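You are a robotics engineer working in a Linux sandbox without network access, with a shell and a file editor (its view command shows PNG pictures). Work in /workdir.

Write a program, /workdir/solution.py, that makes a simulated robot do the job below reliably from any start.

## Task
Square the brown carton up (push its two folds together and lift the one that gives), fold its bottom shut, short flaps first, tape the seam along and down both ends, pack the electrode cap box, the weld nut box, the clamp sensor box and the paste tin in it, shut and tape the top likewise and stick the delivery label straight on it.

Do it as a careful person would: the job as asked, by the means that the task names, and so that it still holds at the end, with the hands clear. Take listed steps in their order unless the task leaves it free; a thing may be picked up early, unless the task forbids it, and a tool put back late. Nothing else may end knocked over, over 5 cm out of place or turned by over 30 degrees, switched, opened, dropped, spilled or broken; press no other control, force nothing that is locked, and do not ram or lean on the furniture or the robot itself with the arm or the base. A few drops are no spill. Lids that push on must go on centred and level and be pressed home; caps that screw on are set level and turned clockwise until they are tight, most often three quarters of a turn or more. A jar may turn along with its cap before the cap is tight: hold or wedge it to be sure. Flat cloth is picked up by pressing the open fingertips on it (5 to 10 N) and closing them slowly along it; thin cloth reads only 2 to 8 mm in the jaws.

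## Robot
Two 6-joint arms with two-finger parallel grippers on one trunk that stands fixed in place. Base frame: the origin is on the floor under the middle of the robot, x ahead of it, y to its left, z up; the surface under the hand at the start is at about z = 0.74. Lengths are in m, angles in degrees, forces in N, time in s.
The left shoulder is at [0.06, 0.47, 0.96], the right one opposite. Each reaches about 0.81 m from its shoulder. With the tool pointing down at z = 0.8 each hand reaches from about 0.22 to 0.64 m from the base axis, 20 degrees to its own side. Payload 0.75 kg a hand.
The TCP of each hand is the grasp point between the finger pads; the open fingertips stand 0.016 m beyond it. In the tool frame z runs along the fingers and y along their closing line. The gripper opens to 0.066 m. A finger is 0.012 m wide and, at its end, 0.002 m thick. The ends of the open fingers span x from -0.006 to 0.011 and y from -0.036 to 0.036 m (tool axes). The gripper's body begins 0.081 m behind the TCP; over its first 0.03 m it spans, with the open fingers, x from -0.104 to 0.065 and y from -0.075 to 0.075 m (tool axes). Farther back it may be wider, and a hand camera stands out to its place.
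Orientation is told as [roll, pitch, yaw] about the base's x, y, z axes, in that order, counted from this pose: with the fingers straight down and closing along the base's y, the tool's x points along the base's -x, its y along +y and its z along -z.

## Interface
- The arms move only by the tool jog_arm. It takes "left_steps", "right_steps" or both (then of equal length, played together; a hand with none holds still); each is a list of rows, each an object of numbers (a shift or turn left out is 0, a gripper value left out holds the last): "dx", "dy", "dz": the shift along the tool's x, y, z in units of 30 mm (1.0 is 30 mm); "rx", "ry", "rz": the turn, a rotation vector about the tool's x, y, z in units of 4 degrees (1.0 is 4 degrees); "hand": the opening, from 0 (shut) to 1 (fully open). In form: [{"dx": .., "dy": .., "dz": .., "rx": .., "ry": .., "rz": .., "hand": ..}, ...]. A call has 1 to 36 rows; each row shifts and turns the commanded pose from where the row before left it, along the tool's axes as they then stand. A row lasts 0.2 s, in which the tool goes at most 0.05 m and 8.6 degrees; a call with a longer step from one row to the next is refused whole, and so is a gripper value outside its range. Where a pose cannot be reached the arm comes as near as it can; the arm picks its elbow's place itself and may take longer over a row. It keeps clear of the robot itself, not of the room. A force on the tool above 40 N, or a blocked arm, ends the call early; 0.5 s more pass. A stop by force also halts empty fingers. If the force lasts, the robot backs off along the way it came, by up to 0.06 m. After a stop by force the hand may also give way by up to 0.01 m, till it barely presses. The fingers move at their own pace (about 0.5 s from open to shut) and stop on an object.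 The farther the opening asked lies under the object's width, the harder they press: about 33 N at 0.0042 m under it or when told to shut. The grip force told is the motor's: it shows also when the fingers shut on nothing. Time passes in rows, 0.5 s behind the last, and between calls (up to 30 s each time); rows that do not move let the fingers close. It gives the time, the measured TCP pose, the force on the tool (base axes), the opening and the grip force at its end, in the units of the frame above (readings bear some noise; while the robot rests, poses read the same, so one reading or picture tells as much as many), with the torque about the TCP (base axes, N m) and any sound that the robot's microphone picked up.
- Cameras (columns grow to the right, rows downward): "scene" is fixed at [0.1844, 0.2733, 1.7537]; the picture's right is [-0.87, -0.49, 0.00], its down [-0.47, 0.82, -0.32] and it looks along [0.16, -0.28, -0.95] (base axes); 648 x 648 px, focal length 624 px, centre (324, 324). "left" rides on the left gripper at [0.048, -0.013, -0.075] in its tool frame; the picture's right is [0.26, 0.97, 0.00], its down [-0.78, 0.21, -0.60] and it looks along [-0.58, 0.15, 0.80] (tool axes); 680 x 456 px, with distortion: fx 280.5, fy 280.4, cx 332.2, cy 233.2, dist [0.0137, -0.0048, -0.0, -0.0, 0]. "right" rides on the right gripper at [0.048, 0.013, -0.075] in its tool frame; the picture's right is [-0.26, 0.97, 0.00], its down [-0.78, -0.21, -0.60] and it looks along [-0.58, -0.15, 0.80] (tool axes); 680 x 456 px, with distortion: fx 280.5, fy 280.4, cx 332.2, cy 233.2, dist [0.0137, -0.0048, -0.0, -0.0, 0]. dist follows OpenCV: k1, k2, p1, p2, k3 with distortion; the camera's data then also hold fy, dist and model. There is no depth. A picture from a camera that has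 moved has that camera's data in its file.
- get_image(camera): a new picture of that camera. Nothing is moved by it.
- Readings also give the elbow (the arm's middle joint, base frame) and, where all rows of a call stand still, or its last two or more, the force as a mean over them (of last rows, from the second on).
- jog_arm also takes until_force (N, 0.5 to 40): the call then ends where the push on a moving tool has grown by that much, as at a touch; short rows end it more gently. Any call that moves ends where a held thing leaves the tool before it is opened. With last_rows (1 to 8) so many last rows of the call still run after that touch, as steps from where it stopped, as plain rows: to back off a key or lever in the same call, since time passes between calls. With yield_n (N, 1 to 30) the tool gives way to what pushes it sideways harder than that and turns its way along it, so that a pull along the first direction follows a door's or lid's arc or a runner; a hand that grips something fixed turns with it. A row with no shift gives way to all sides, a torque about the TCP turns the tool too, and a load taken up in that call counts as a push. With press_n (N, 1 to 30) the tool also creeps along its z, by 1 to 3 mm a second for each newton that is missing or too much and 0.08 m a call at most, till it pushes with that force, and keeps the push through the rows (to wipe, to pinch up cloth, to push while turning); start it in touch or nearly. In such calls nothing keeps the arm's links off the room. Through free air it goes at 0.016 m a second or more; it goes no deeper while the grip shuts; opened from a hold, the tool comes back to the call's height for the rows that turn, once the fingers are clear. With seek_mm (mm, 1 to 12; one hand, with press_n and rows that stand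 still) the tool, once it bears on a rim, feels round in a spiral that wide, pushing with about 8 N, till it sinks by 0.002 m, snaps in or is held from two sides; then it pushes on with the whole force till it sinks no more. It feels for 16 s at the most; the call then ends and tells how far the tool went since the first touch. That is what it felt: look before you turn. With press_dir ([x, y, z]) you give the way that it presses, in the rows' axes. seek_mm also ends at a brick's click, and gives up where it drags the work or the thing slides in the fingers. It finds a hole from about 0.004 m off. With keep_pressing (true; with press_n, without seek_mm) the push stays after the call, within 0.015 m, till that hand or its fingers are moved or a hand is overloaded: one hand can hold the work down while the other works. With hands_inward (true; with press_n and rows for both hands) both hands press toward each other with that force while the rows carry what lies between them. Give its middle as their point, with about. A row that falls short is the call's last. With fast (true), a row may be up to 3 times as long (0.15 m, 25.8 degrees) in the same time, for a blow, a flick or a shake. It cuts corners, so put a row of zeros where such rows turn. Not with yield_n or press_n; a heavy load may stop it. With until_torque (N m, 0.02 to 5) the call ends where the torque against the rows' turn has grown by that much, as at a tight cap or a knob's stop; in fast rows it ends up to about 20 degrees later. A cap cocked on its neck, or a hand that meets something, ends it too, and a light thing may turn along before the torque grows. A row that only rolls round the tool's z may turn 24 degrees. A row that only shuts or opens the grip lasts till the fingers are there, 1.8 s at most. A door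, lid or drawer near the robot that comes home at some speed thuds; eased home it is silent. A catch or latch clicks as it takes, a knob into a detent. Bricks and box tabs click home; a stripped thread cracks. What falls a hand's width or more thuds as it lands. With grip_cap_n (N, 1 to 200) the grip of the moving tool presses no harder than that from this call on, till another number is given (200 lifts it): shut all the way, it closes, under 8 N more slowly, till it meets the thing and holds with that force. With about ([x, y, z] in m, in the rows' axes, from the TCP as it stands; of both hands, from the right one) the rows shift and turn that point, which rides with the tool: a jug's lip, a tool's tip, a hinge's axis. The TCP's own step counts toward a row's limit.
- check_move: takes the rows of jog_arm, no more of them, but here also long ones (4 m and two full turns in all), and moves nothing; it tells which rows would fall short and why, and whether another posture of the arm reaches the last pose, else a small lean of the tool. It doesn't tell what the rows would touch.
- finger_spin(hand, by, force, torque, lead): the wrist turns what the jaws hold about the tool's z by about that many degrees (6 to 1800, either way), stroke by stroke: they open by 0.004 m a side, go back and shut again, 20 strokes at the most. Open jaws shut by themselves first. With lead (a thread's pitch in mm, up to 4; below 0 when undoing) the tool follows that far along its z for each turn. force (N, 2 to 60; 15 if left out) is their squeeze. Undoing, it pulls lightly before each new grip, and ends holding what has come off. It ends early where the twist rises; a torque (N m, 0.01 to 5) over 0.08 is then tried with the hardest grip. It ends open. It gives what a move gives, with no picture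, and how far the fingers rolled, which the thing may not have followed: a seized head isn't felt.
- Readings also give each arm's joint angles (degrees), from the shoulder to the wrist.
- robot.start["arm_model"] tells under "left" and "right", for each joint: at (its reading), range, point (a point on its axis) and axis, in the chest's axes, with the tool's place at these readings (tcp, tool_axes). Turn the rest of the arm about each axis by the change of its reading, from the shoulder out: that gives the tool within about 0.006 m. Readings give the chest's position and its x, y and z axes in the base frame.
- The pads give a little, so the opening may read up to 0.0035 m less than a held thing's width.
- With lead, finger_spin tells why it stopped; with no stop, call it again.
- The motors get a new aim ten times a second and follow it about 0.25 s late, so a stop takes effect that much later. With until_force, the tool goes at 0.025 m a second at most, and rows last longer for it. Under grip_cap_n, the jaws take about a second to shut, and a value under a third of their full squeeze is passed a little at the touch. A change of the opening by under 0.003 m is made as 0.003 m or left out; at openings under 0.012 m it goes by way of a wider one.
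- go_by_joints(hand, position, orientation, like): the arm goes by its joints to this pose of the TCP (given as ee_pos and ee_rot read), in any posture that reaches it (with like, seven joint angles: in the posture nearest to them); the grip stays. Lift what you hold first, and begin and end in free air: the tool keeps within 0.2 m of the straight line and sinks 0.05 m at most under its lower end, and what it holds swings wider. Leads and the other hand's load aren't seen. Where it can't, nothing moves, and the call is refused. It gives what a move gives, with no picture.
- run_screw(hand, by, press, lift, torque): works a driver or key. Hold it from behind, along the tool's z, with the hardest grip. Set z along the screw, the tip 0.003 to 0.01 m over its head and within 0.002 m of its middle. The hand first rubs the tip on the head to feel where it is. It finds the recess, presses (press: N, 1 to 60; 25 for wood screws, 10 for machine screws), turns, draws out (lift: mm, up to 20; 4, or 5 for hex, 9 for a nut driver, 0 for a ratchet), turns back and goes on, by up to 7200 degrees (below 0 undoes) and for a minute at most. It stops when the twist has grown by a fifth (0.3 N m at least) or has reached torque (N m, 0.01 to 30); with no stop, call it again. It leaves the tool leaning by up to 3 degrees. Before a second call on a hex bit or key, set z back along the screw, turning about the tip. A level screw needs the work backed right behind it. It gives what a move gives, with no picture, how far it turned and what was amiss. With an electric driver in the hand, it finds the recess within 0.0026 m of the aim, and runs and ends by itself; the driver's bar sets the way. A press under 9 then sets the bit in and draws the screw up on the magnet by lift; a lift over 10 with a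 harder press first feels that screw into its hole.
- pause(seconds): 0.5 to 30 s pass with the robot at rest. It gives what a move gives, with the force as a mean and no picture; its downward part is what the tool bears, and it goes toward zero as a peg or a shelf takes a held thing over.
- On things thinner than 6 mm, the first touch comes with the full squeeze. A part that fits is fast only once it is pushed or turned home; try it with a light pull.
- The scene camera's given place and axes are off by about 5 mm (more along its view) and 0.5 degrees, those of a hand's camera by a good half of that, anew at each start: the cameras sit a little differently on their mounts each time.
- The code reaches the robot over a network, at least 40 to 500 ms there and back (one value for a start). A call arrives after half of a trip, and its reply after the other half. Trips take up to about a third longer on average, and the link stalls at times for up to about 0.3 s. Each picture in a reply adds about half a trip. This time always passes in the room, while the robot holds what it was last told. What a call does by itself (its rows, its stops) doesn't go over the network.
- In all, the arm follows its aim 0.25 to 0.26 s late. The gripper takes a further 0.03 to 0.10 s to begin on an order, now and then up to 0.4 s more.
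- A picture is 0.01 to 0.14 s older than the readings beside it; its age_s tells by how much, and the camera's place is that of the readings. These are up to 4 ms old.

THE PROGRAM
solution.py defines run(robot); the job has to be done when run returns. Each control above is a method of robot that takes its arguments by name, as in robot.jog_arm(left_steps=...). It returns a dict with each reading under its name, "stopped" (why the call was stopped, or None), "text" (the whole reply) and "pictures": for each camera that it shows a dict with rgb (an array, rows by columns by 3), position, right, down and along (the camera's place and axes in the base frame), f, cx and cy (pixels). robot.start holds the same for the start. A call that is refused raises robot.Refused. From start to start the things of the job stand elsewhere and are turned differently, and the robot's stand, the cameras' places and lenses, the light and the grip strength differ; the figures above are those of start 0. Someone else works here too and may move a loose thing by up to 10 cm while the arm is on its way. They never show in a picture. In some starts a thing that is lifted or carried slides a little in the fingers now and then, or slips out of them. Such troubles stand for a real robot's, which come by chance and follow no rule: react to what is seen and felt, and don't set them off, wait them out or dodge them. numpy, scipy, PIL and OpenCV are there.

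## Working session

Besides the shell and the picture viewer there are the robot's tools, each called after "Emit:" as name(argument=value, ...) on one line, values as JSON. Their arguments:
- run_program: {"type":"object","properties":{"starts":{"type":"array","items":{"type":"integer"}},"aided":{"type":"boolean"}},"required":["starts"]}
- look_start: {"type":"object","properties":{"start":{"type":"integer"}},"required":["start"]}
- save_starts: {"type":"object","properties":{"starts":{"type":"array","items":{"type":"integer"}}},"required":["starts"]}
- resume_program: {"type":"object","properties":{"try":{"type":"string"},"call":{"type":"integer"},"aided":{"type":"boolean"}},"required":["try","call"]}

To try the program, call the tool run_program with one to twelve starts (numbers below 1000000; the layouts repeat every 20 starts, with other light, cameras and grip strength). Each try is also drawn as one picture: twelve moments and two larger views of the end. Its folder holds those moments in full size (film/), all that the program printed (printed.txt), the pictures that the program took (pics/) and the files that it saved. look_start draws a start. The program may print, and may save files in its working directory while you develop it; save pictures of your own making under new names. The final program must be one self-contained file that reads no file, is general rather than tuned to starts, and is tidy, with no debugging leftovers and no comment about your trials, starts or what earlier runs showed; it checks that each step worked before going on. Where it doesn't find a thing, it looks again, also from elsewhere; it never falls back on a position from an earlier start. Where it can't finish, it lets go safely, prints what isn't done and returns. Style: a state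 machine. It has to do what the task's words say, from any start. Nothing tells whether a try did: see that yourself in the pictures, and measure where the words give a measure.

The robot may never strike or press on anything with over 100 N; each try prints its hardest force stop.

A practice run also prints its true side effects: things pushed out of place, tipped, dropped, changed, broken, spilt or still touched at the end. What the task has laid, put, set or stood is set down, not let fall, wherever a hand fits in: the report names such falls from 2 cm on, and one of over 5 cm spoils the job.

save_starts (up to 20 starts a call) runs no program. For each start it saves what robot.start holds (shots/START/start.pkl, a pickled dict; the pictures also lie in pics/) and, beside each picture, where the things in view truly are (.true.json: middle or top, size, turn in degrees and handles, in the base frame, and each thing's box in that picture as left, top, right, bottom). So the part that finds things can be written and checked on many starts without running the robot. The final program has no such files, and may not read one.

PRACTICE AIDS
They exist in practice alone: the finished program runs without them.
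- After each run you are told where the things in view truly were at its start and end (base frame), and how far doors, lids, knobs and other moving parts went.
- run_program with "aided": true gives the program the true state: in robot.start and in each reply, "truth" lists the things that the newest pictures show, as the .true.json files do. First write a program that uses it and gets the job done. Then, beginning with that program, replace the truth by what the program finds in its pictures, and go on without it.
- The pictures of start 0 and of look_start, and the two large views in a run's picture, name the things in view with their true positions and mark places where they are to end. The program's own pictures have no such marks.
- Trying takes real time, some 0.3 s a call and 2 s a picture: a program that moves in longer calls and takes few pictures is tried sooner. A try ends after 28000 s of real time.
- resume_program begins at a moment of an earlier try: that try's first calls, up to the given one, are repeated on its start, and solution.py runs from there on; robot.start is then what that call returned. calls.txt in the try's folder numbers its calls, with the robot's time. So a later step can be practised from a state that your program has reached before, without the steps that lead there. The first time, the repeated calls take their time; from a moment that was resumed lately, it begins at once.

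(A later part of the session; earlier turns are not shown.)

```bash
cd /workdir; ls -R runs | head -50; cut -c1-600 runs/002_start7/printed.txt | head -90; cat runs/002_start7/calls.txt | cut -c1-200 | head -8
```

```text
runs:
002_start7

runs/002_start7:
calls.txt
film
film.png
pics
printed.txt
solution.py

runs/002_start7/film:
00_0s.png
01_6s.png
02_6s.png
03_11s.png
04_11s.png
05_16s.png
06_16s.png
07_21s.png
08_21s.png
09_26s.png
10_26s.png
11_27s.png

runs/002_start7/pics:
000_left.json
000_left.png
000_right.json
000_right.png
000_scene.json
000_scene.png
026_scene.json
026_scene.png
027_left.json
027_left.png
028_right.json
028_right.png
/workdir/runs/002_start7 ['Refused', 'start']
time: 4.7
left_ee_pos: [0.3599, 0.1487, 0.9549]
left_ee_rot: [-0.4, -0.1, 0.2]
left_wrist_force: [1.2, -1.3, 5.3]
left_wrist_torque: [0.23, 0.15, -0.02]
left_width: 0.066
left_grasp_force: 0.2
left_joint angles: [46.9, 17.6, 0.0, 86.6, 0.2, 75.5, 47.0]
left_elbow: [0.1611, 0.3619, 1.2281]
right_ee_pos: [0.3795, -0.5766, 0.9489]
right_ee_rot: [0.7, 0.2, -0.1]
right_wrist_force: [2.3, -0.8, 1.6]
right_wrist_torque: [-0.01, 0.34, 0.03]
right_width: 0.066
right_grasp_force: 0.1
right_joint angles: [-18.8, 0.0, 0.0, 111.7, 0.7, 68.7, -19.0]
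right_elbow: [0.1169, -0.4889, 1.2602]
left joints allow a turn about the tool's z of: [220.0, -120.0]
right joints allow a turn about the tool's z of: [190.0, -150.0]
chest position: [0.0001, -0.0, 0.9601]
chest axes: [[1.0, 0.0, 0.0], [0.0, 1.0, 0.0], [0.0, 0.0, 1.0]]
2.1574270725250244 dict_keys(['stopped', 'text', 'time', 'left_ee_pos', 'left_ee_rot', 'left_wrist_force', 'left_wrist_torque', 'left_width', 'left_grasp_force', 'left_joint angles', 'left_elbow', 'right_ee_pos', 'right_ee_rot', 'right_wrist_force', 'right_wrist_torque', 'right_width', 'right_grasp_force', 'right_joint angles', 'right_elbow', "left joints allow a turn about the tool's z of", "right joints allow a turn about the tool's z of", 'chest position', 'chest axes', 'truth', 'pictures'])
5.8 [0.3794, -0.5767, 0.9489] [0.8, 0.1, -0.1] [1.4, -0.1, 1.5] [0.3598, 0.1488, 0.9546] [-0.4, -0.1, 0.2] None []
0.5372700691223145
6.8 [0.3794, -0.5768, 0.9489] [0.8, 0.1, -0.1] [0.0, 0.7, 0.9] [0.3597, 0.1489, 0.9545] [-0.4, -0.1, 0.2] None []
1.0936686992645264
7.8 [0.3794, -0.5768, 0.9489] [0.8, 0.1, -0.1] [0.6, 0.2, 1.0] [0.3597, 0.149, 0.9543] [-0.4, -0.1, 0.2] None []
0.5247781276702881
8.9 [0.3794, -0.5768, 0.9489] [0.8, 0.1, -0.1] [-0.1, 0.4, 0.0] [0.3596, 0.1491, 0.9541] [-0.3, 0.0, 0.2] None []
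0.5274217128753662
9.9 [0.3808, -0.5776, 0.9487] [0.6, -0.3, -0.1] [4.5, -0.2, 4.0] [0.3598, 0.149, 0.9538] [-0.3, 0.0, 0.2] None []
11.0 [0.3813, -0.5777, 0.9471] [0.5, -0.6, -0.1] [1.6, -0.3, 5.3] [0.3597, 0.149, 0.9536] [-0.3, 0.0, 0.2] None []
12.0 [0.3815, -0.5779, 0.9437] [0.5, -0.6, -0.1] [1.6, 0.1, 4.9] [0.3597, 0.1491, 0.9535] [-0.3, 0.0, 0.2] None []
13.0 [0.3808, -0.5776, 0.9407] [0.6, -0.5, -0.1] [1.2, -0.9, 4.1] [0.3597, 0.1491, 0.9533] [-0.3, 0.0, 0.2] None []
14.0 [0.3804, -0.5775, 0.9405] [0.6, -0.4, -0.1] [-0.3, 0.4, 0.0] [0.3595, 0.1494, 0.9529] [-0.3, 0.0, 0.2] None []
15.1 [0.3785, -0.5768, 0.9408] [0.8, 0.1, -0.1] [-4.1, 1.1, -2.4] [0.3595, 0.1494, 0.9528] [-0.3, 0.1, 0.2] None []
16.1 [0.3777, -0.5769, 0.9417] [0.9, 0.5, -0.1] [-0.7, 1.6, -4.0] [0.3595, 0.1494, 0.9526] [-0.2, 0.1, 0.2] None []
17.2 [0.3768, -0.5766, 0.9426] [1.0, 0.7, -0.1] [-0.3, 0.7, -6.5] [0.3595, 0.1495, 0.9525] [-0.2, 0.1, 0.2] None []
18.2 [0.3773, -0.577, 0.9451] [0.9, 0.3, 0.0] [7.0, -2.1, -2.8] [0.3595, 0.1495, 0.9524] [-0.2, 0.1, 0.2] None []
19.3 [0.3748, -0.5775, 0.9462] [0.8, 0.2, 0.0] [11.3, -3.1, -0.7] [0.3593, 0.1495, 0.9524] [-0.2, 0.1, 0.2] None []
20.3 [0.3719, -0.5767, 0.946] [0.9, 0.3, 0.0] [9.8, -3.2, 0.0] [0.3592, 0.1496, 0.9523] [-0.2, 0.1, 0.2] None []
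21.4 [0.3692, -0.5773, 0.9471] [0.8, 0.2, 0.0] [10.5, -4.1, 0.8] [0.3592, 0.1496, 0.9522] [-0.2, 0.1, 0.2] None []
22.4 [0.3691, -0.5774, 0.9471] [0.8, 0.2, 0.0] [2.1, -1.9, 1.1] [0.3592, 0.1496, 0.9521] [-0.2, 0.1, 0.2] None []
23.4 [0.3705, -0.5776, 0.9484] [0.7, -0.1, 0.0] [-8.3, 3.0, -2.0] [0.3592, 0.1497, 0.952] [-0.2, 0.1, 0.2] None []
24.4 [0.3734, -0.578, 0.9478] [0.7, -0.1, 0.0] [-9.3, 3.0, -1.4] [0.3592, 0.1497, 0.9519] [-0.2, 0.2, 0.2] None []
25.4 [0.3766, -0.578, 0.9484] [0.7, -0.2, 0.0] [-9.2, 2.3, -3.7] [0.3594, 0.1496, 0.9517] [-0.2, 0.2, 0.2] None []
1.229893684387207 dict_keys(['stopped', 'text', 'taken', 'truth', 'pictures'])
1.219794750213623 dict_keys(['stopped', 'text', 'taken', 'truth', 'pictures'])
1.3111331462860107 dict_keys(['stopped', 'text', 'taken', 'truth', 'pictures'])
taken
[{'name': 'brown carton', 'centre': [0.335, -0.165, 0.742], 'size': [0.24, 0.101, 0.004], 'yaw': -90.0, 'tilt': 0, 'foot_top_z': [0.74, 0.743]}, {'name': 'electrode cap box', 'centre': [0.25, 0.025, 0.754], 'size': [0.088, 0.04, 0.028], 'yaw': -2.0, 'tilt': 0, 'foot_top_z': [0.74, 0.768]}, {'name': 'brown carton inside', 'top': [0.29, -0.165, 0.828], 'size': [0.228, 0.158], 'yaw': -90.0}, {'name': 'weld nut box', 'centre': [0.396, 0.162, 0.759], 'size': [0.07, 0.048, 0.038], 'yaw': -178.0, 'tilt': 0, 'foot_top_z': [0.74, 0.778]}, {'name': 'clamp sensor box', 'centre': [0.402, 0.024, 0.757], 's
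{'stopped': None, 'text': 'right hand would fall short: row 1 (row 1: the arm is stretched; short by 0.655 m and 0.0 degrees; no clear posture reaches the last pose from here)', 'right hand would fall short': 'row 1 (row 1: the arm is stretched; short by 0.655 m and 0.0 degrees; no clear posture reaches the last pose from here)', 'truth': [{'name': 'brown carton', 'centre': [0.335, -0.165, 0.742], 'size': [0.24, 0.101, 0.004], 'yaw': -90.0, 'tilt': 0, 'foot_top_z': [0.74, 0.743]}, {'name': 'electrode cap box', 'centre': [0.25, 0.025, 0.754], 'size': [0.088, 0.04, 0.028], 'yaw': -2.0, 'tilt': 0
1 4.7 s jog_arm
2 5.8 s jog_arm
3 6.8 s jog_arm
4 7.8 s jog_arm
5 8.9 s jog_arm
6 9.9 s jog_arm
7 11.0 s jog_arm
8 12.0 s jog_arm
```

```bash
cd /workdir; python3 -c "
from PIL import Image
M=Image.new('RGB',(1360+648,912))
M.paste(Image.open('runs/002_start7/pics/028_right.png').resize((1360,912),Image.LANCZOS),(0,0))
M.paste(Image.open('runs/002_start7/pics/027_left.png'),(1360,0))
M.paste(Image.open('runs/002_start7/pics/026_scene.png').resize((456,456)),(1360,456))
M.save('v/a.png')
print(Image.open('runs/002_start7/film/11_27s.png').size)
"
```

```text
(640, 400)
```

View /workdir/v/a.png

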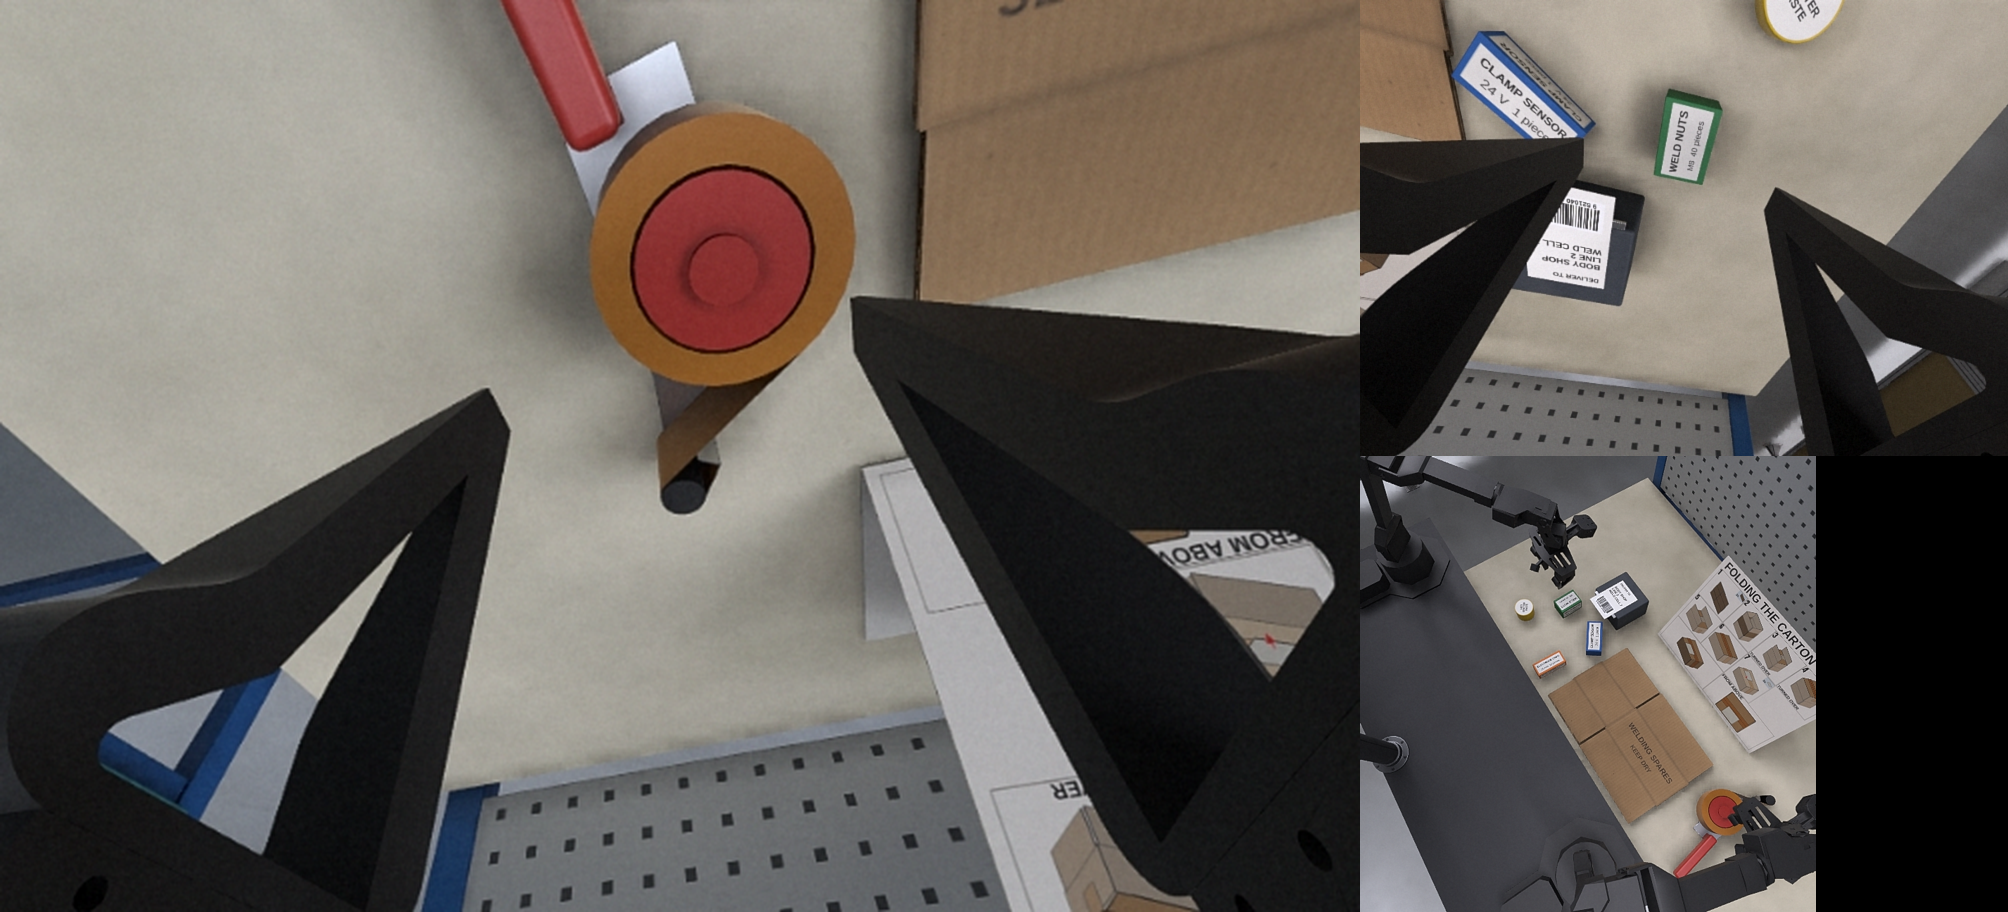

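View /workdir/runs/002_start7/film.png

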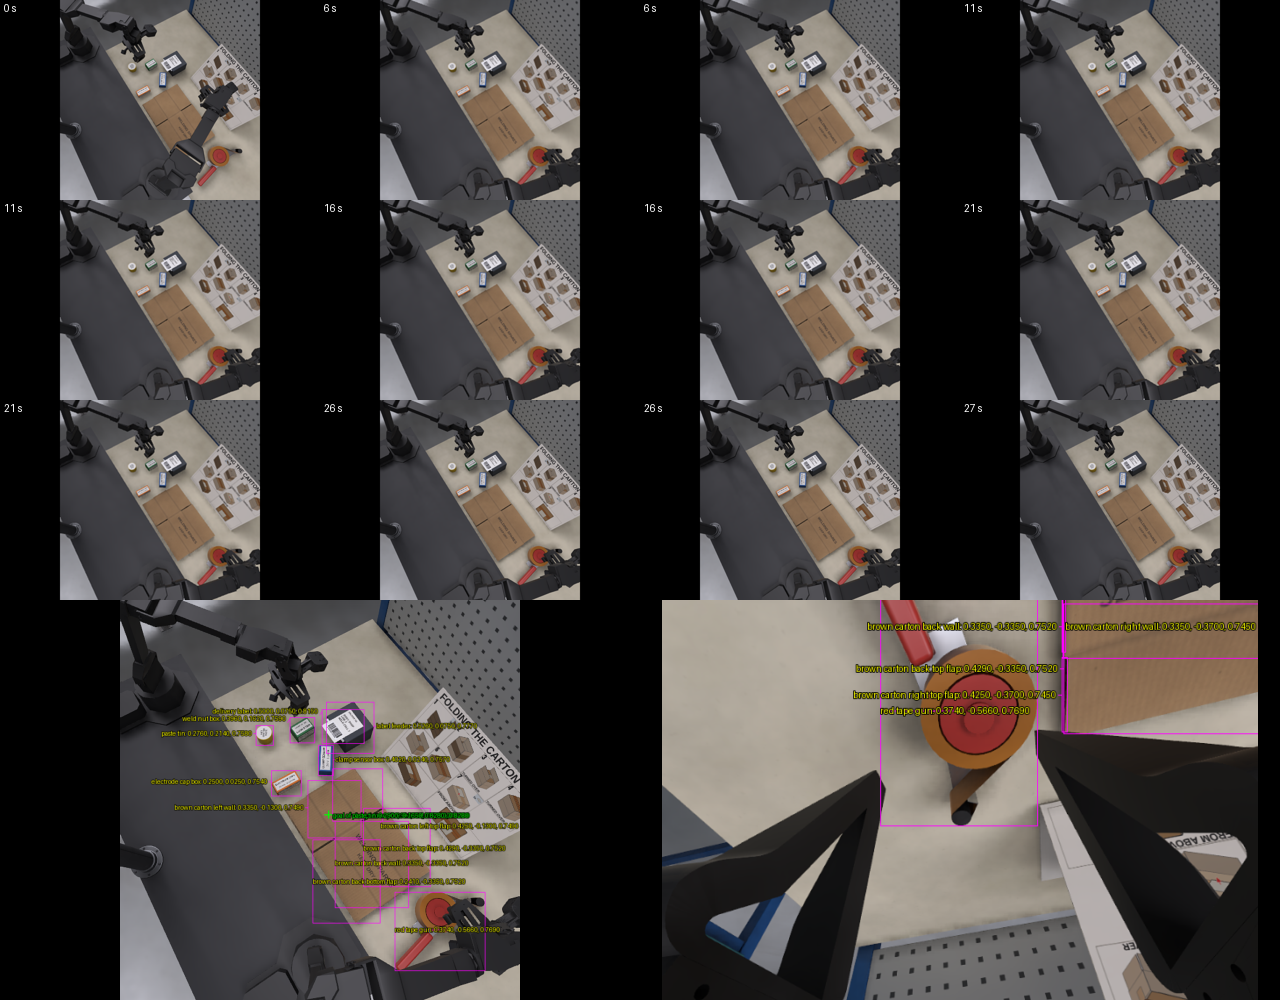

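```bash
mkdir -p /workdir/dev; cd /workdir/dev; cat > lib.py <<'EOF'
import numpy as np, time, pickle, os, json, cv2
from scipy.spatial.transform import Rotation as Rot
np.set_printoptions(precision=4,suppress=True,linewidth=200)
R0=np.diag([-1.,1,-1])
X,Y,Z=np.eye(3)
def V(*a): return np.array(a,float)
def unit(v): v=np.asarray(v,float); return v/np.linalg.norm(v)
def rpy(*r):
    if len(r)==1: r=r[0]
    return Rot.from_euler('xyz',r,degrees=True).as_matrix()@R0
def torpy(R): return Rot.from_matrix(R@R0).as_euler('xyz',degrees=True)
def rot(ax,deg): return Rot.from_rotvec(unit(ax)*np.radians(deg)).as_matrix()
def logR(R): return Rot.from_matrix(R).as_rotvec()
def expR(v): return Rot.from_rotvec(v).as_matrix()
def zx(z,x):
    z=unit(z); x=np.asarray(x,float); x=unit(x-z*(x@z)); return np.column_stack([x,np.cross(z,x),z])
def zy(z,y):
    z=unit(z); y=np.asarray(y,float); y=unit(y-z*(y@z)); return np.column_stack([np.cross(y,z),y,z])
SG={'left':-1.,'right':1.}
LIM=np.array([[-175,175],[-104,70],[2,178],[-175,175],[-105,126],[-175,175]],float)
def fk(side,q):
    s=SG[side]; sh=V(0.06,-0.47*s,0.96)
    A=rot(Z,s*q[0])@rot(Y,q[1]); el=sh+A@V(0.06,0,0.3)
    B=A@rot(Y,q[2]); w=el+B@V(0,0,0.3)
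    R=B@rot(Z,s*q[3])@rot(Y,q[4])@rot(Z,s*q[5])
    return w+0.2*R[:,2],R,el,w
def ik(side,p,R):
    s=SG[side]; sh=V(0.06,-0.47*s,0.96); w=p-0.2*R[:,2]-sh
    q1=np.degrees(np.arctan2(w[1],w[0])); r=np.hypot(w[0],w[1]); d=np.hypot(r,w[2]); a=np.hypot(.06,.3); b=.3
    if d>a+b: return []
    e=np.degrees(np.arccos(np.clip((d*d-a*a-b*b)/(2*a*b),-1,1)))
    up=np.degrees(np.arctan2(r,w[2])-np.arctan2(b*np.sin(np.radians(e)),a+b*np.cos(np.radians(e))))
    q2=up-11.31; q3=e+11.31
    M=(rot(Z,q1)@rot(Y,q2+q3)).T@R
    q5=np.degrees(np.arccos(np.clip(M[2,2],-1,1))); q4=np.degrees(np.arctan2(M[1,2],M[0,2])); q6=np.degrees(np.arctan2(M[2,1],-M[2,0]))
    wr=lambda x:(x+180)%360-180
    out=[]
    for q in (V(s*q1,q2,q3,s*q4,q5,s*q6),V(s*q1,q2,q3,s*wr(q4+180),-q5,s*wr(q6+180))):
        if (q>=LIM[:,0]).all() and (q<=LIM[:,1]).all(): out.append(q)
    return out
class Dev:
    def __init__(s,robot):
        s.r=robot; s.last=robot.start; s.cmd={}; s.truth={}; s.log=[]; s.n=0
        s.take(robot.start)
        for a in SG: s.sync(a)
    def take(s,r):
        if 'left_ee_pos' in r: s.last=r
        if 'truth' in r:
            s.truth={t['name'].replace('brown carton ',''):t for t in r['truth']}
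    def pose(s,a): return np.array(s.last[a+'_ee_pos']),rpy(s.last[a+'_ee_rot'])
    def q(s,a): return np.delete(np.array(s.last[a+'_joint angles']),2)
    def F(s,a): return np.array(s.last[a+'_wrist_force'])
    def sync(s,a): s.cmd[a]=s.pose(a)
    def rows(s,a,poses,hand=None):
        p,R=s.cmd[a]; out=[]
        for p1,R1 in poses:
            d=R.T@(p1-p)/0.03; r=np.degrees(logR(R.T@R1))/4
            o=dict(zip(('dx','dy','dz','rx','ry','rz'),map(float,(*d,*r))))
            if hand is not None: o['hand']=float(hand)
            out.append(o); p,R=p1,R1
        return out
    def play(s,paths,hand={},**kw):
        n=len(next(iter(paths.values())))
        for i in range(0,n,36):
            args={a+'_steps':s.rows(a,P[i:i+36],hand.get(a)) for a,P in paths.items()}
            r=s.r.jog_arm(**args,**kw); s.take(r); s.n+=1
            for a,P in paths.items(): s.cmd[a]=P[i:i+36][-1]
            if r['stopped']:
                print('STOPPED',r['stopped'])
                for a in paths: s.sync(a)
                return r
        return r
    def go(s,left=None,right=None,v=0.03,w=7,hand={},n=1,**kw):
        """left/right: (p,R) or a list of them; v per row"""
        W={a:(t if isinstance(t,list) else [t]) for a,t in (('left',left),('right',right)) if t is not None}
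        cur={a:s.cmd[a] for a in W}; paths={a:[] for a in W}
        for k in range(max(map(len,W.values()))):
            T={}
            for a in W:
                p,R=W[a][min(k,len(W[a])-1)]
                T[a]=(cur[a][0] if p is None else np.array(p,float),cur[a][1] if R is None else R)
            m=max(n,max(int(np.ceil(max(np.linalg.norm(T[a][0]-cur[a][0])/v,np.degrees(np.linalg.norm(logR(cur[a][1].T@T[a][1])))/w)-1e-6)) for a in W))
            for a in W:
                rv=logR(cur[a][1].T@T[a][1])
                paths[a]+=[(cur[a][0]+(T[a][0]-cur[a][0])*j/m,cur[a][1]@expR(rv*j/m)) for j in range(1,m+1)]
            cur=T
        return s.play(paths,hand,**kw)
    def grip(s,a,h,**kw):
        r=s.r.jog_arm(**{a+'_steps':[{'hand':float(h)}]},**kw); s.take(r); s.n+=1; return r
    def pic(s,cam,name=None):
        r=s.r.get_image(camera=cam); s.take(r); p=r['pictures'][cam]
        if name:
            cv2.imwrite(name+'.png',p['rgb'][:,:,::-1])
            pickle.dump((p,{k:v for k,v in s.last.items() if k not in('pictures','text')},r.get('truth')),open(name+'.pkl','wb'))
        return p
    def show(s,tag='',arms=('left','right'),keys=()):
        t='%s t=%.0f'%(tag,s.last['time'])
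        for a in arms:
            p,R=s.pose(a)
            t+=' | %s p=%s e=%s r=%s F=%s w=%.4f'%(a[0],np.round(p,3),np.round((p-s.cmd[a][0])*1000).astype(int),np.round(s.last[a+'_ee_rot']).astype(int),np.round(s.F(a)).astype(int),s.last[a+'_width'])
        for k in keys:
            if k in s.truth:
                u=s.truth[k]; t+=' | %s %s'%(k,u['now'] if 'now' in u else (u['centre'],u.get('yaw'),u.get('tilt')))
        if s.last.get('sound') or 'sound' in s.last.get('text',''): t+=' SOUND '+str([l for l in s.last['text'].split('\n') if 'sound' in l])
        print(t)
    def angles(s):
        print('  ',' '.join('%s:%.0f'%(''.join(w[0] if i!=1 else w[0].upper() for i,w in enumerate(k.replace('back','kack').split())),u['now']) for k,u in sorted(s.truth.items()) if 'now' in u))
EOF
cat > mk.sh <<'EOF'
#!/bin/bash
cd /workdir/dev; cat lib.py "$@" > ../solution.py; python3 -m py_compile ../solution.py
EOF
chmod +x mk.sh
cat > mont.py <<'EOF'
import sys,glob
from PIL import Image
# usage: mont.py cols scale files...   (file may be name:l,t,r,b)
cols=int(sys.argv[1]); sc=float(sys.argv[2]); ims=[]
for f in sys.argv[3:]:
    c=None
    if ':' in f: f,c=f.split(':'); c=tuple(map(int,c.split(',')))
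    for g in sorted(glob.glob(f)):
        im=Image.open(g).convert('RGB')
        if c: im=im.crop(c)
        ims.append(im.resize((int(im.width*sc),int(im.height*sc)),Image.LANCZOS))
w=max(i.width for i in ims); h=max(i.height for i in ims)
M=Image.new('RGB',(w*min(cols,len(ims)),h*((len(ims)+cols-1)//cols)))
for k,i in enumerate(ims): M.paste(i,((k%cols)*w,(k//cols)*h))
M.save('/workdir/v/a.png')
EOF
python3 -c "
from lib import *
for a,q in (('left',[24.23,5.55,95.61,0.05,79.58,24.11]),('right',[61.01,19.51,61.8,0.01,99.68,60.64])):
    p,R,e,w=fk(a,q); print(p,torpy(R),e,ik(a,p,R))
"
cat > e1.py <<'EOF'
def camlook(a,campos,target,up):
    # tool pose so that the camera is at campos looking near target
    s=SG[a]
    al=V(-0.58,-0.15*s,0.80); dn=V(-0.78,-0.21*s,-0.60); C=zy(al,dn)
    W=zy(target-campos,up); R=W@C.T
    return campos-R@V(0.048,0.013*s,-0.075),R
def run(robot):
    d=Dev(robot)
    d.go(right=(V(0.40,-0.5,1.0),rpy(0,0,0)),left=(V(0.36,0.15,0.95),rpy(0,0,0)))
    nose=V(0.52,-0.56,0.77)
    d.go(right=(V(0.53,-0.56,0.87),rpy(0,0,0)),left=(V(0.44,0.10,0.84),rpy(0,0,0)));d.show()
    d.pic('right','a0');d.pic('left','l0')
    d.go(right=(V(0.55,-0.56,0.83),rpy(0,15,0)),left=(V(0.44,0.10,0.83),rpy(0,-35,0)));d.show()
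    d.pic('right','a1');d.pic('left','l1')
    d.go(right=[(V(0.52,-0.56,0.9),rpy(0,0,0)),(V(0.52,-0.59,0.81),rpy(0,0,90))],left=[(V(0.44,0.13,0.9),rpy(0,0,0)),(V(0.47,0.16,0.83),rpy(0,-20,-80))]);d.show()
    d.pic('right','a2');d.pic('left','l2')
    d.go(right=[(V(0.52,-0.56,0.9),rpy(0,0,0)),(V(0.51,-0.53,0.81),rpy(0,0,-90))]);d.show()
    d.pic('right','a3')
    d.go(right=[(V(0.50,-0.56,0.9),rpy(0,0,0)),(V(0.50,-0.56,0.9),rpy(0,0,90)),(V(0.53,-0.56,0.82),rpy(0,0,160))]);d.show()
    d.pic('right','a4')
    d.go(right=[(V(0.50,-0.56,0.9),rpy(0,0,90)),(V(0.38,-0.58,0.9),rpy(0,0,90)),(V(0.33,-0.62,0.84),rpy(0,0,90))]);d.show()
    d.pic('right','a5')
EOF
./mk.sh e1.py
```

```text
[0.4069 0.3137 0.9947] [ 0.2575  0.6955 -0.1091] [0.1409 0.4336 1.2528] [array([24.23  ,  5.5499, 95.6101,  0.05  , 79.58  , 24.11  ])]
[ 0.278  -0.0765  1.0681] [-0.858   0.494   0.3679] [ 0.136  -0.3329  1.2227] [array([61.01  , 19.5099, 61.8001,  0.01  , 99.68  , 60.64  ])]
```

Emit:
run_program(starts=[7], aided=true)

```text
start 7: the program ran to its end; ended at 34 s after 16 calls; force stops 0; side effects: none; picture: runs/003_start7/film.png
truly, at the start (base frame, m): brown carton middle [0.335, -0.165, 0.742], turned -90.0 degrees; electrode cap box middle [0.25, 0.025, 0.754], turned -2.0 degrees; brown carton inside top [0.29, -0.165, 0.828], turned -90.0 degrees; weld nut box middle [0.396, 0.162, 0.759], turned -178.0 degrees; clamp sensor box middle [0.402, 0.024, 0.757], turned 55.0 degrees; paste tin middle [0.276, 0.214, 0.758], turned 58.0 degrees; delivery label middle [0.5, 0.075, 0.815], turned -90.0 degrees; brown carton back top flap middle [0.429, -0.335, 0.752], turned to 0.0 degrees (shut 90.0, open 0.0); brown carton back wall middle [0.335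, -0.335, 0.752], turned to 178.0 degrees (shut 90.0, open 0.0); leaflet middle [0.669, -0.27, 0.873], turned -90.0 degrees; brown carton front top flap middle [0.429, -0.165, 0.742], turned to 0.0 degrees (shut 90.0, open 0.0); brown carton left top flap middle [0.425, -0.13, 0.749], turned to 0.0 degrees (shut 90.0, open 0.0); brown carton left wall middle [0.335, -0.13, 0.749], turned to 2.0 degrees (shut 90.0, open 0.0); brown carton back bottom flap middle [0.241, -0.335, 0.752], turned to 0.0 degrees (shut 90.0, open 0.0); red tape gun middle [0.374, -0.566, 0.769], turned 10.0 degrees; brown carton front bottom flap middle [0.241, -0.165, 0.742], turned to 0.0 degrees (shut 90.0, open 0.0)
truly, at the end (base frame, m): electrode cap box middle [0.25, 0.025, 0.754], turned -2.0 degrees; brown carton inside top [0.29, -0.165, 0.828], turned -90.0 degrees; weld nut box middle [0.396, 0.162, 0.759], turned -178.0 degrees; clamp sensor box middle [0.402, 0.024, 0.757], turned 55.0 degrees; paste tin middle [0.276, 0.214, 0.758], turned 58.0 degrees; delivery label middle [0.5, 0.075, 0.815], turned -90.0 degrees; red tape gun middle [0.374, -0.566, 0.769], turned 10.0 degrees; label feeder middle [0.526, 0.075, 0.777], turned -90.0 degrees; brown carton right wall middle [0.335, -0.37, 0.745], turned to 2.0 degrees (shut 90.0, open 0.0); brown carton right bottom flap middle [0.245, -0.37, 0.745], turned to -0.0 degrees (shut 90.0, open 0.0); brown carton back wall middle [0.335, -0.335, 0.752], turned to 178.0 degrees (shut 90.0, open 0.0); brown carton left top flap middle [0.425, -0.13, 0.749], turned to 0.0 degrees (shut 90.0, open 0.0); brown carton back top flap middle [0.429, -0.335, 0.752], turned to 0.0 degrees (shut 90.0, open 0.0); brown carton back bottom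 flap middle [0.241, -0.335, 0.752], turned to 0.0 degrees (shut 90.0, open 0.0); brown carton left wall middle [0.335, -0.13, 0.749], turned to 2.0 degrees (shut 90.0, open 0.0); brown carton front top flap middle [0.429, -0.165, 0.742], turned to 0.0 degrees (shut 90.0, open 0.0)
truly, parts that move: brown carton back top flap turns from 90 (shut) to 0 (open) degrees: 0 at the start, 0 to 0 on the way, 0 at the end; brown carton back wall turns from 90 (shut) to 0 (open) degrees: 178 at the start, 178 to 178 on the way, 178 at the end; brown carton front top flap turns from 90 (shut) to 0 (open) degrees: 0 at the start, 0 to 0 on the way, 0 at the end; brown carton left top flap turns from 90 (shut) to 0 (open) degrees: 0 at the start, 0 to 0 on the way, 0 at the end; brown carton left wall turns from 90 (shut) to 0 (open) degrees: 2 at the start, 2 to 2 on the way, 2 at the end; brown carton back bottom flap turns from 90 (shut) to 0 (open) degrees: 0 at the start, 0 to 0 on the way, 0 at the end; brown carton front bottom flap turns from 90 (shut) to 0 (open) degrees: 0 at the start, 0 to 0 on the way, 0 at the end; brown carton left bottom flap turns from 90 (shut) to 0 (open) degrees: 0 at the start, 0 to 0 on the way, 0 at the end
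 t=4 | l p=[0.437 0.1   0.842] e=[-3  0  2] r=[0 0 0] F=[-12  10   1] w=0.0660 | r p=[ 0.527 -0.558  0.87 ] e=[-3  2  0] r=[1 0 0] F=[-12   2   2] w=0.0660
 t=7 | l p=[0.432 0.097 0.83 ] e=[-8 -3  0] r=[  1 -34  -1] F=[-6  1 10] w=0.0643 | r p=[ 0.55  -0.559  0.829] e=[ 0  1 -1] r=[ 1 15  0] F=[-18   3   0] w=0.0660
 t=13 | l p=[0.47  0.158 0.835] e=[ 0 -2  5] r=[  0 -20 -80] F=[ 0 -1  4] w=0.0660 | r p=[ 0.524 -0.587  0.814] e=[4 3 4] r=[-1  0 90] F=[3 0 4] w=0.0660
 t=20 | l p=[0.469 0.158 0.834] e=[-1 -2  4] r=[  0 -20 -80] F=[0 0 3] w=0.0660 | r p=[ 0.514 -0.53   0.815] e=[4 0 5] r=[  1   0 -90] F=[ 3 -1  4] w=0.0660
 t=28 | l p=[0.469 0.158 0.832] e=[-1 -2  2] r=[  0 -20 -80] F=[-2  1  2] w=0.0660 | r p=[ 0.528 -0.559  0.82 ] e=[-2  1  0] r=[  0   0 159] F=[-12   1   2] w=0.0660
 t=33 | l p=[0.469 0.158 0.832] e=[-1 -2  2] r=[  0 -20 -80] F=[-1  1  2] w=0.0660 | r p=[ 0.335 -0.618  0.841] e=[5 2 1] r=[-1  0 90] F=[ 2 -1  5] w=0.0660
```

```bash
cd /workdir/runs/003_start7; python3 ../../dev/mont.py 3 1 'a?.png' 'l?.png'
```

```text
(no output)
```

View /workdir/v/a.png

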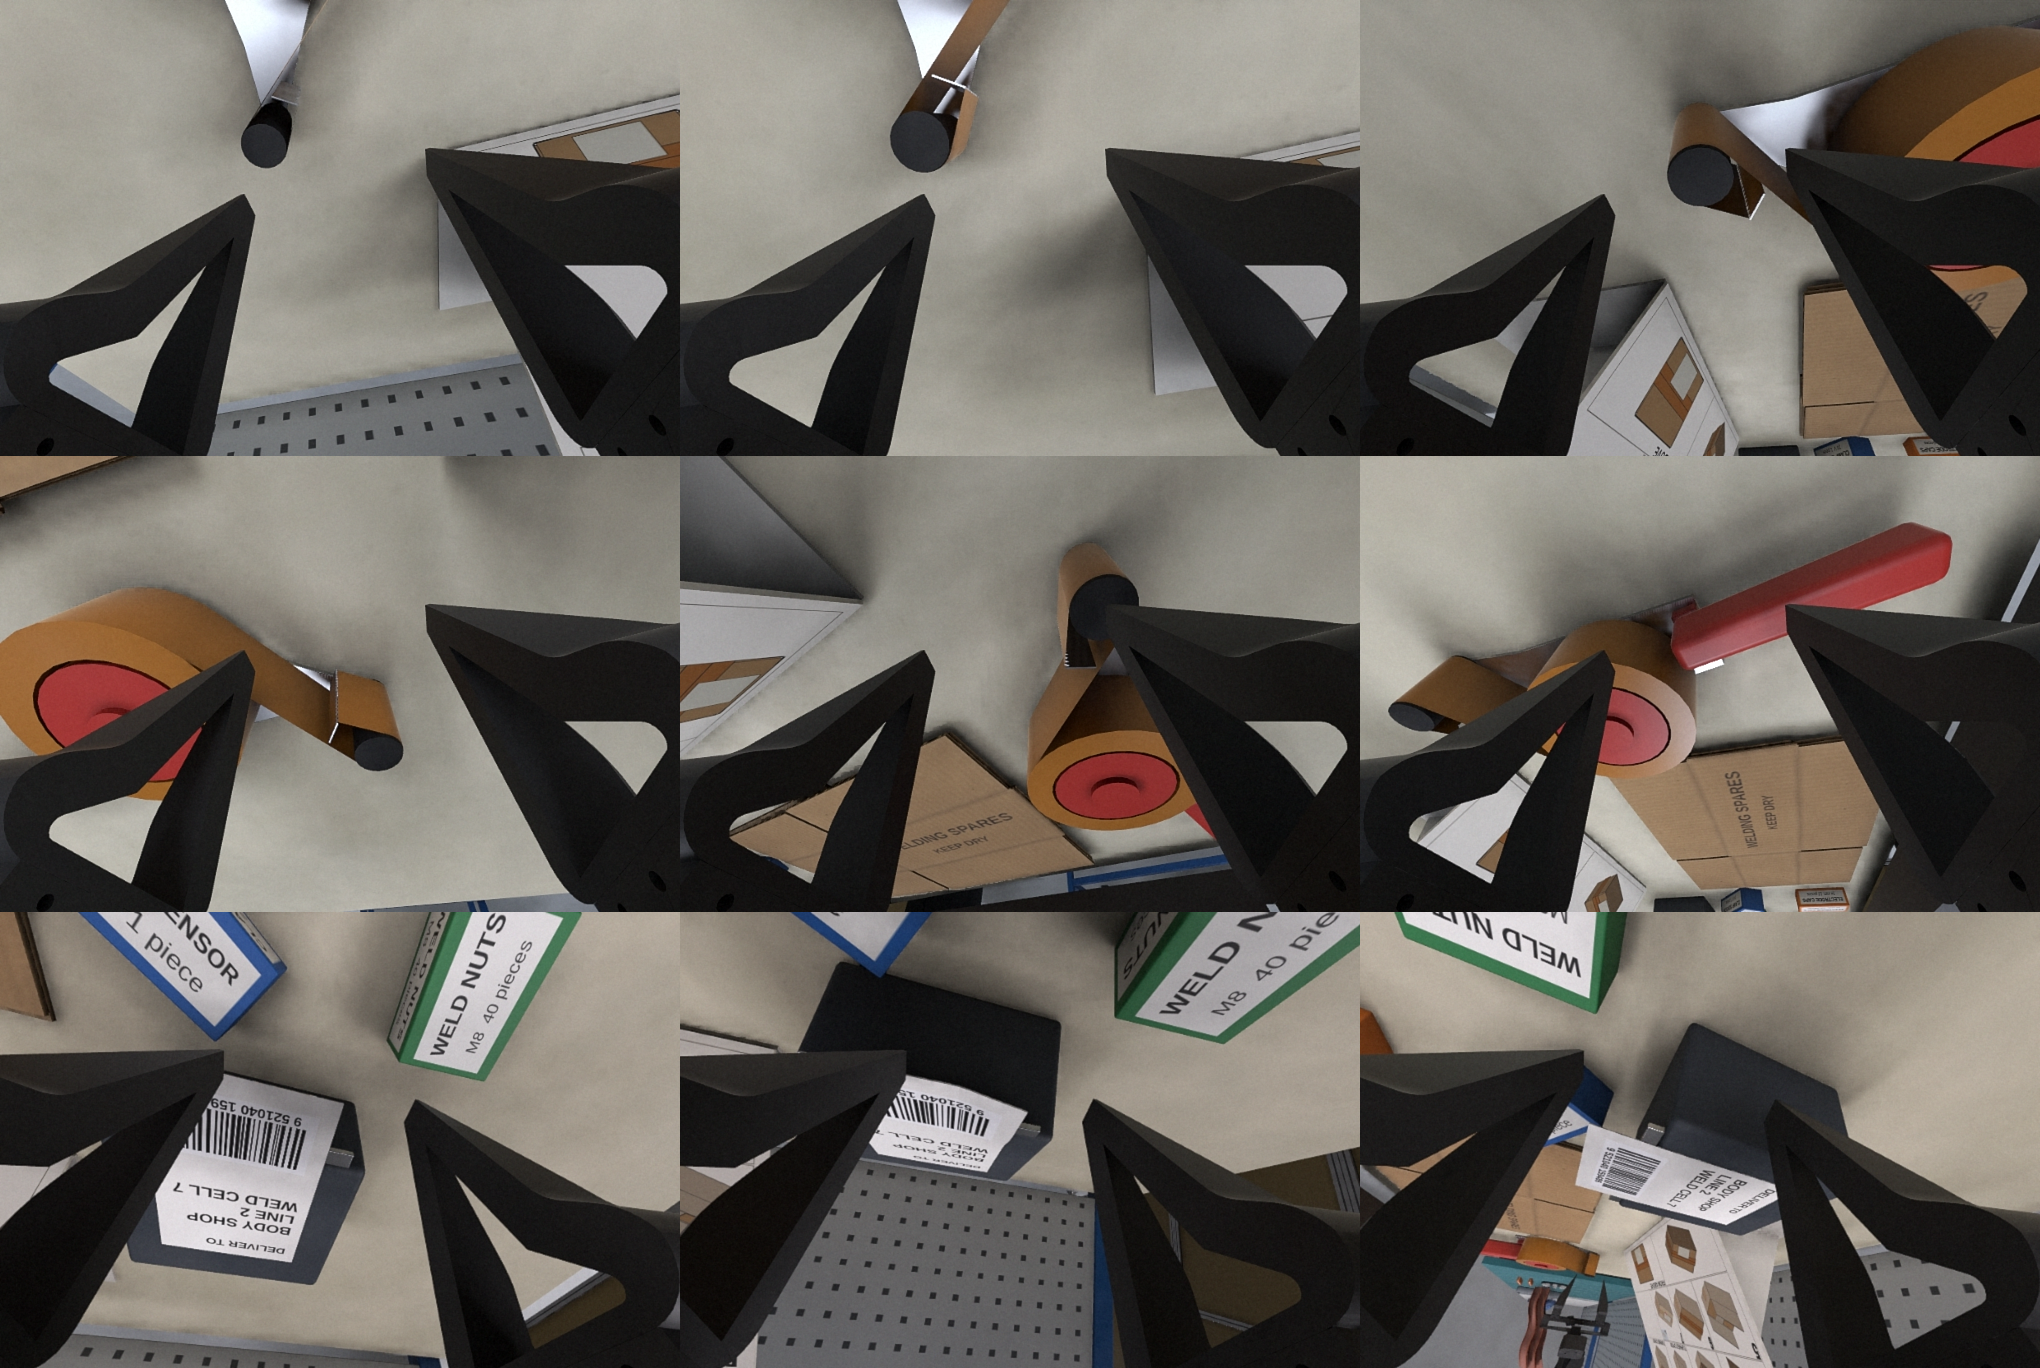

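```bash
cd /workdir/dev; cat > e2.py <<'EOF'
def tip(p,R): return (np.array(p)-0.016*R[:,2],R)
def run(robot):
    d=Dev(robot)
    RL,RR=rpy(-30,0,0),rpy(35,0,0)
    x=0.335
    d.go(right=tip((x,-0.475,0.86),RR),left=tip((x,-0.03,0.86),RL),hand={'left':0,'right':0})
    d.go(right=tip((x,-0.475,0.76),RR),left=tip((x,-0.03,0.76),RL),v=0.02)
    d.pic('scene','s0');d.pic('right','r0');d.pic('left','l0')
    for z in (0.75,0.744,0.738):
        d.go(right=tip((x,-0.475,z),RR),left=tip((x,-0.03,z),RL),v=0.005);d.show()
    d.pic('right','r1');d.pic('left','l1');d.pic('scene')
    K=['brown carton','left wall']
    for k in range(1,7):
        d.go(right=tip((x,-0.475+0.006*k,0.738),RR),left=tip((x,-0.03-0.003*k,0.738),RL),v=0.003);d.show(keys=K)
    d.pic('right','r2');d.pic('left','l2');d.pic('scene','s2')
    for a in (4,8,12,16,22,30,40):
        c=V(x,-0.285-0.17*np.cos(np.radians(a))+0.016,0.738+0.17*np.sin(np.radians(a)))
        d.go(right=tip(c,RR),left=tip((x,-0.048,0.738),RL),v=0.005);d.show(keys=K)
    d.pic('right','r3');d.pic('left','l3');d.pic('scene','s3')
EOF
./mk.sh e2.py
```

```text
(no output)
```

Emit:
run_program(starts=[7], aided=true)

```text
start 7: the program ran to its end; ended at 43 s after 30 calls; force stops 8, the hardest at 50 N; side effects: spares is still touched; picture: runs/004_start7/film.png
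truly, at the start (base frame, m): brown carton middle [0.335, -0.165, 0.742], turned -90.0 degrees; electrode cap box middle [0.25, 0.025, 0.754], turned -2.0 degrees; brown carton inside top [0.29, -0.165, 0.828], turned -90.0 degrees; weld nut box middle [0.396, 0.162, 0.759], turned -178.0 degrees; clamp sensor box middle [0.402, 0.024, 0.757], turned 55.0 degrees; paste tin middle [0.276, 0.214, 0.758], turned 58.0 degrees; delivery label middle [0.5, 0.075, 0.815], turned -90.0 degrees; brown carton back top flap middle [0.429, -0.335, 0.752], turned to 0.0 degrees (shut 90.0, open 0.0); brown carton back wall middle [0.335, -0.335, 0.752], turned to 178.0 degrees (shut 90.0, open 0.0); leaflet middle [0.669, -0.27, 0.873], turned -90.0 degrees; brown carton front top flap middle [0.429, -0.165, 0.742], turned to 0.0 degrees (shut 90.0, open 0.0); brown carton left top flap middle [0.425, -0.13, 0.749], turned to 0.0 degrees (shut 90.0, open 0.0); brown carton left wall middle [0.335, -0.13, 0.749], turned to 2.0 degrees (shut 90.0, open 0.0); brown carton back bottom flap middle [0.241, -0.335, 0.752], turned to 0.0 degrees (shut 90.0, open 0.0); red tape gun middle [0.374, -0.566, 0.769], turned 10.0 degrees; brown carton front bottom flap middle [0.241, -0.165, 0.742], turned to 0.0 degrees (shut 90.0, open 0.0)
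truly, at the end (base frame, m): brown carton middle [0.335, -0.166, 0.742], turned -90.0 degrees; electrode cap box middle [0.25, 0.025, 0.754], turned -2.0 degrees; brown carton inside top [0.29, -0.166, 0.828], turned -90.0 degrees; weld nut box middle [0.396, 0.162, 0.759], turned -178.0 degrees; clamp sensor box middle [0.404, 0.023, 0.757], turned 57.0 degrees; paste tin middle [0.276, 0.214, 0.758], turned 58.0 degrees; delivery label middle [0.5, 0.075, 0.815], turned -90.0 degrees; brown carton left wall middle [0.335, -0.131, 0.749], turned to 2.0 degrees (shut 90.0, open 0.0); brown carton left top flap middle [0.425, -0.131, 0.749], turned to 0.0 degrees (shut 90.0, open 0.0); brown carton left bottom flap middle [0.245, -0.131, 0.749], turned to 0.0 degrees (shut 90.0, open 0.0); brown carton back wall middle [0.335, -0.336, 0.752], turned to 178.0 degrees (shut 90.0, open 0.0); brown carton front top flap middle [0.429, -0.166, 0.742], turned to 0.0 degrees (shut 90.0, open 0.0); brown carton back top flap middle [0.429, -0.336, 0.752], turned to 0.0 degrees (shut 90.0, open 0.0); brown carton front bottom flap middle [0.241, -0.166, 0.742], turned to 0.0 degrees (shut 90.0, open 0.0); brown carton back bottom flap middle [0.241, -0.336, 0.752], turned to 0.0 degrees (shut 90.0, open 0.0); red tape gun middle [0.38, -0.559, 0.769], turned -2.0 degrees
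truly, parts that move: brown carton back top flap turns from 90 (shut) to 0 (open) degrees: 0 at the start, 0 to 0 on the way, 0 at the end; brown carton back wall turns from 90 (shut) to 0 (open) degrees: 178 at the start, 178 to 178 on the way, 178 at the end; brown carton front top flap turns from 90 (shut) to 0 (open) degrees: 0 at the start, 0 to 0 on the way, 0 at the end; brown carton left top flap turns from 90 (shut) to 0 (open) degrees: 0 at the start, 0 to 0 on the way, 0 at the end; brown carton left wall turns from 90 (shut) to 0 (open) degrees: 2 at the start, 2 to 2 on the way, 2 at the end; brown carton back bottom flap turns from 90 (shut) to 0 (open) degrees: 0 at the start, 0 to 0 on the way, 0 at the end; brown carton front bottom flap turns from 90 (shut) to 0 (open) degrees: 0 at the start, 0 to 0 on the way, 0 at the end; brown carton left bottom flap turns from 90 (shut) to 0 (open) degrees: 0 at the start, 0 to 0 on the way, 0 at the end
0.35  -0.48   0.767] e=[0 0 0] r=[34 -3 -3] F=[-3  2  5] w=0.0000 | brown carton ([0.335, -0.165, 0.742], -90.0, 0) | left wall 2.0
STOPPED stopped in row 12 (right hand): the force on the tool passed its limit at 44 N (the readings are from after the stop); the commanded pose is now the measured one
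 t=25 | l p=[ 0.336 -0.035  0.758] e=[0 0 0] r=[-30   0   0] F=[-6  6  1] w=0.0000 | r p=[ 0.352 -0.48   0.766] e=[0 0 0] r=[33 -3 -4] F=[-2  2  5] w=0.0000 | brown carton ([0.335, -0.165, 0.742], -90.0, 0) | left wall 2.0
STOPPED stopped in row 13 (right hand): the force on the tool passed its limit at 42 N (the readings are from after the stop); the commanded pose is now the measured one
 t=28 | l p=[ 0.337 -0.039  0.756] e=[0 0 0] r=[-30   0   0] F=[0 0 0] w=0.0000 | r p=[ 0.354 -0.474  0.766] e=[0 0 0] r=[33 -3 -4] F=[-1  4  5] w=0.0000 | brown carton ([0.335, -0.165, 0.742], -90.0, 0) | left wall 2.0
 t=32 | l p=[ 0.337 -0.039  0.756] e=[2 1 4] r=[-30   0   0] F=[-5  8  3] w=0.0000 | r p=[ 0.346 -0.462  0.767] e=[ 11 -15   4] r=[34 -2 -2] F=[ 5 -6 11] w=0.0000 | brown carton ([0.335, -0.165, 0.742], -90.0, 0) | left wall 2.0
 t=33 | l p=[ 0.337 -0.039  0.756] e=[2 1 4] r=[-30   0   0] F=[-5  8  4] w=0.0000 | r p=[ 0.336 -0.451  0.771] e=[ 1 -5 -3] r=[35  0 -1] F=[ 6 -2 -9] w=0.0000 | brown carton ([0.335, -0.166, 0.742], -90.0, 0) | left wall 2.0
 t=35 | l p=[ 0.337 -0.039  0.756] e=[2 1 4] r=[-30   0   0] F=[-3  7  3] w=0.0000 | r p=[ 0.337 -0.449  0.783] e=[ 2 -5 -4] r=[35  0 -1] F=[ 7 -3 -9] w=0.0000 | brown carton ([0.335, -0.166, 0.742], -90.0, 0) | left wall 2.0
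 t=36 | l p=[ 0.337 -0.039  0.756] e=[2 1 4] r=[-30   0   0] F=[-5  6  2] w=0.0000 | r p=[ 0.337 -0.447  0.795] e=[ 2 -5 -3] r=[35  0 -1] F=[ 7 -3 -7] w=0.0000 | brown carton ([0.335, -0.166, 0.742], -90.0, 0) | left wall 2.0
 t=38 | l p=[ 0.337 -0.04   0.756] e=[2 1 4] r=[-30   0   0] F=[-4  6  3] w=0.0000 | r p=[ 0.336 -0.442  0.811] e=[ 2 -6 -4] r=[35  0 -1] F=[ 8 -2 -8] w=0.0000 | brown carton ([0.335, -0.166, 0.742], -90.0, 0) | left wall 2.0
 t=40 | l p=[ 0.337 -0.04   0.756] e=[2 0 4] r=[-30   0   0] F=[-4  6  2] w=0.0000 | r p=[ 0.336 -0.431  0.833] e=[ 1 -6 -3] r=[35  0 -1] F=[ 8 -1 -7] w=0.0000 | brown carton ([0.335, -0.166, 0.742], -90.0, 0) | left wall 2.0
 t=42 | l p=[ 0.337 -0.04   0.756] e=[2 0 4] r=[-30   0   0] F=[-3  6  2] w=0.0000 | r p=[ 0.336 -0.414  0.857] e=[ 1 -5 -4] r=[35  0 -1] F=[ 6 -1 -5] w=0.0000 | brown carton ([0.335, -0.166, 0.742], -90.0, 0) | left wall 2.0
```

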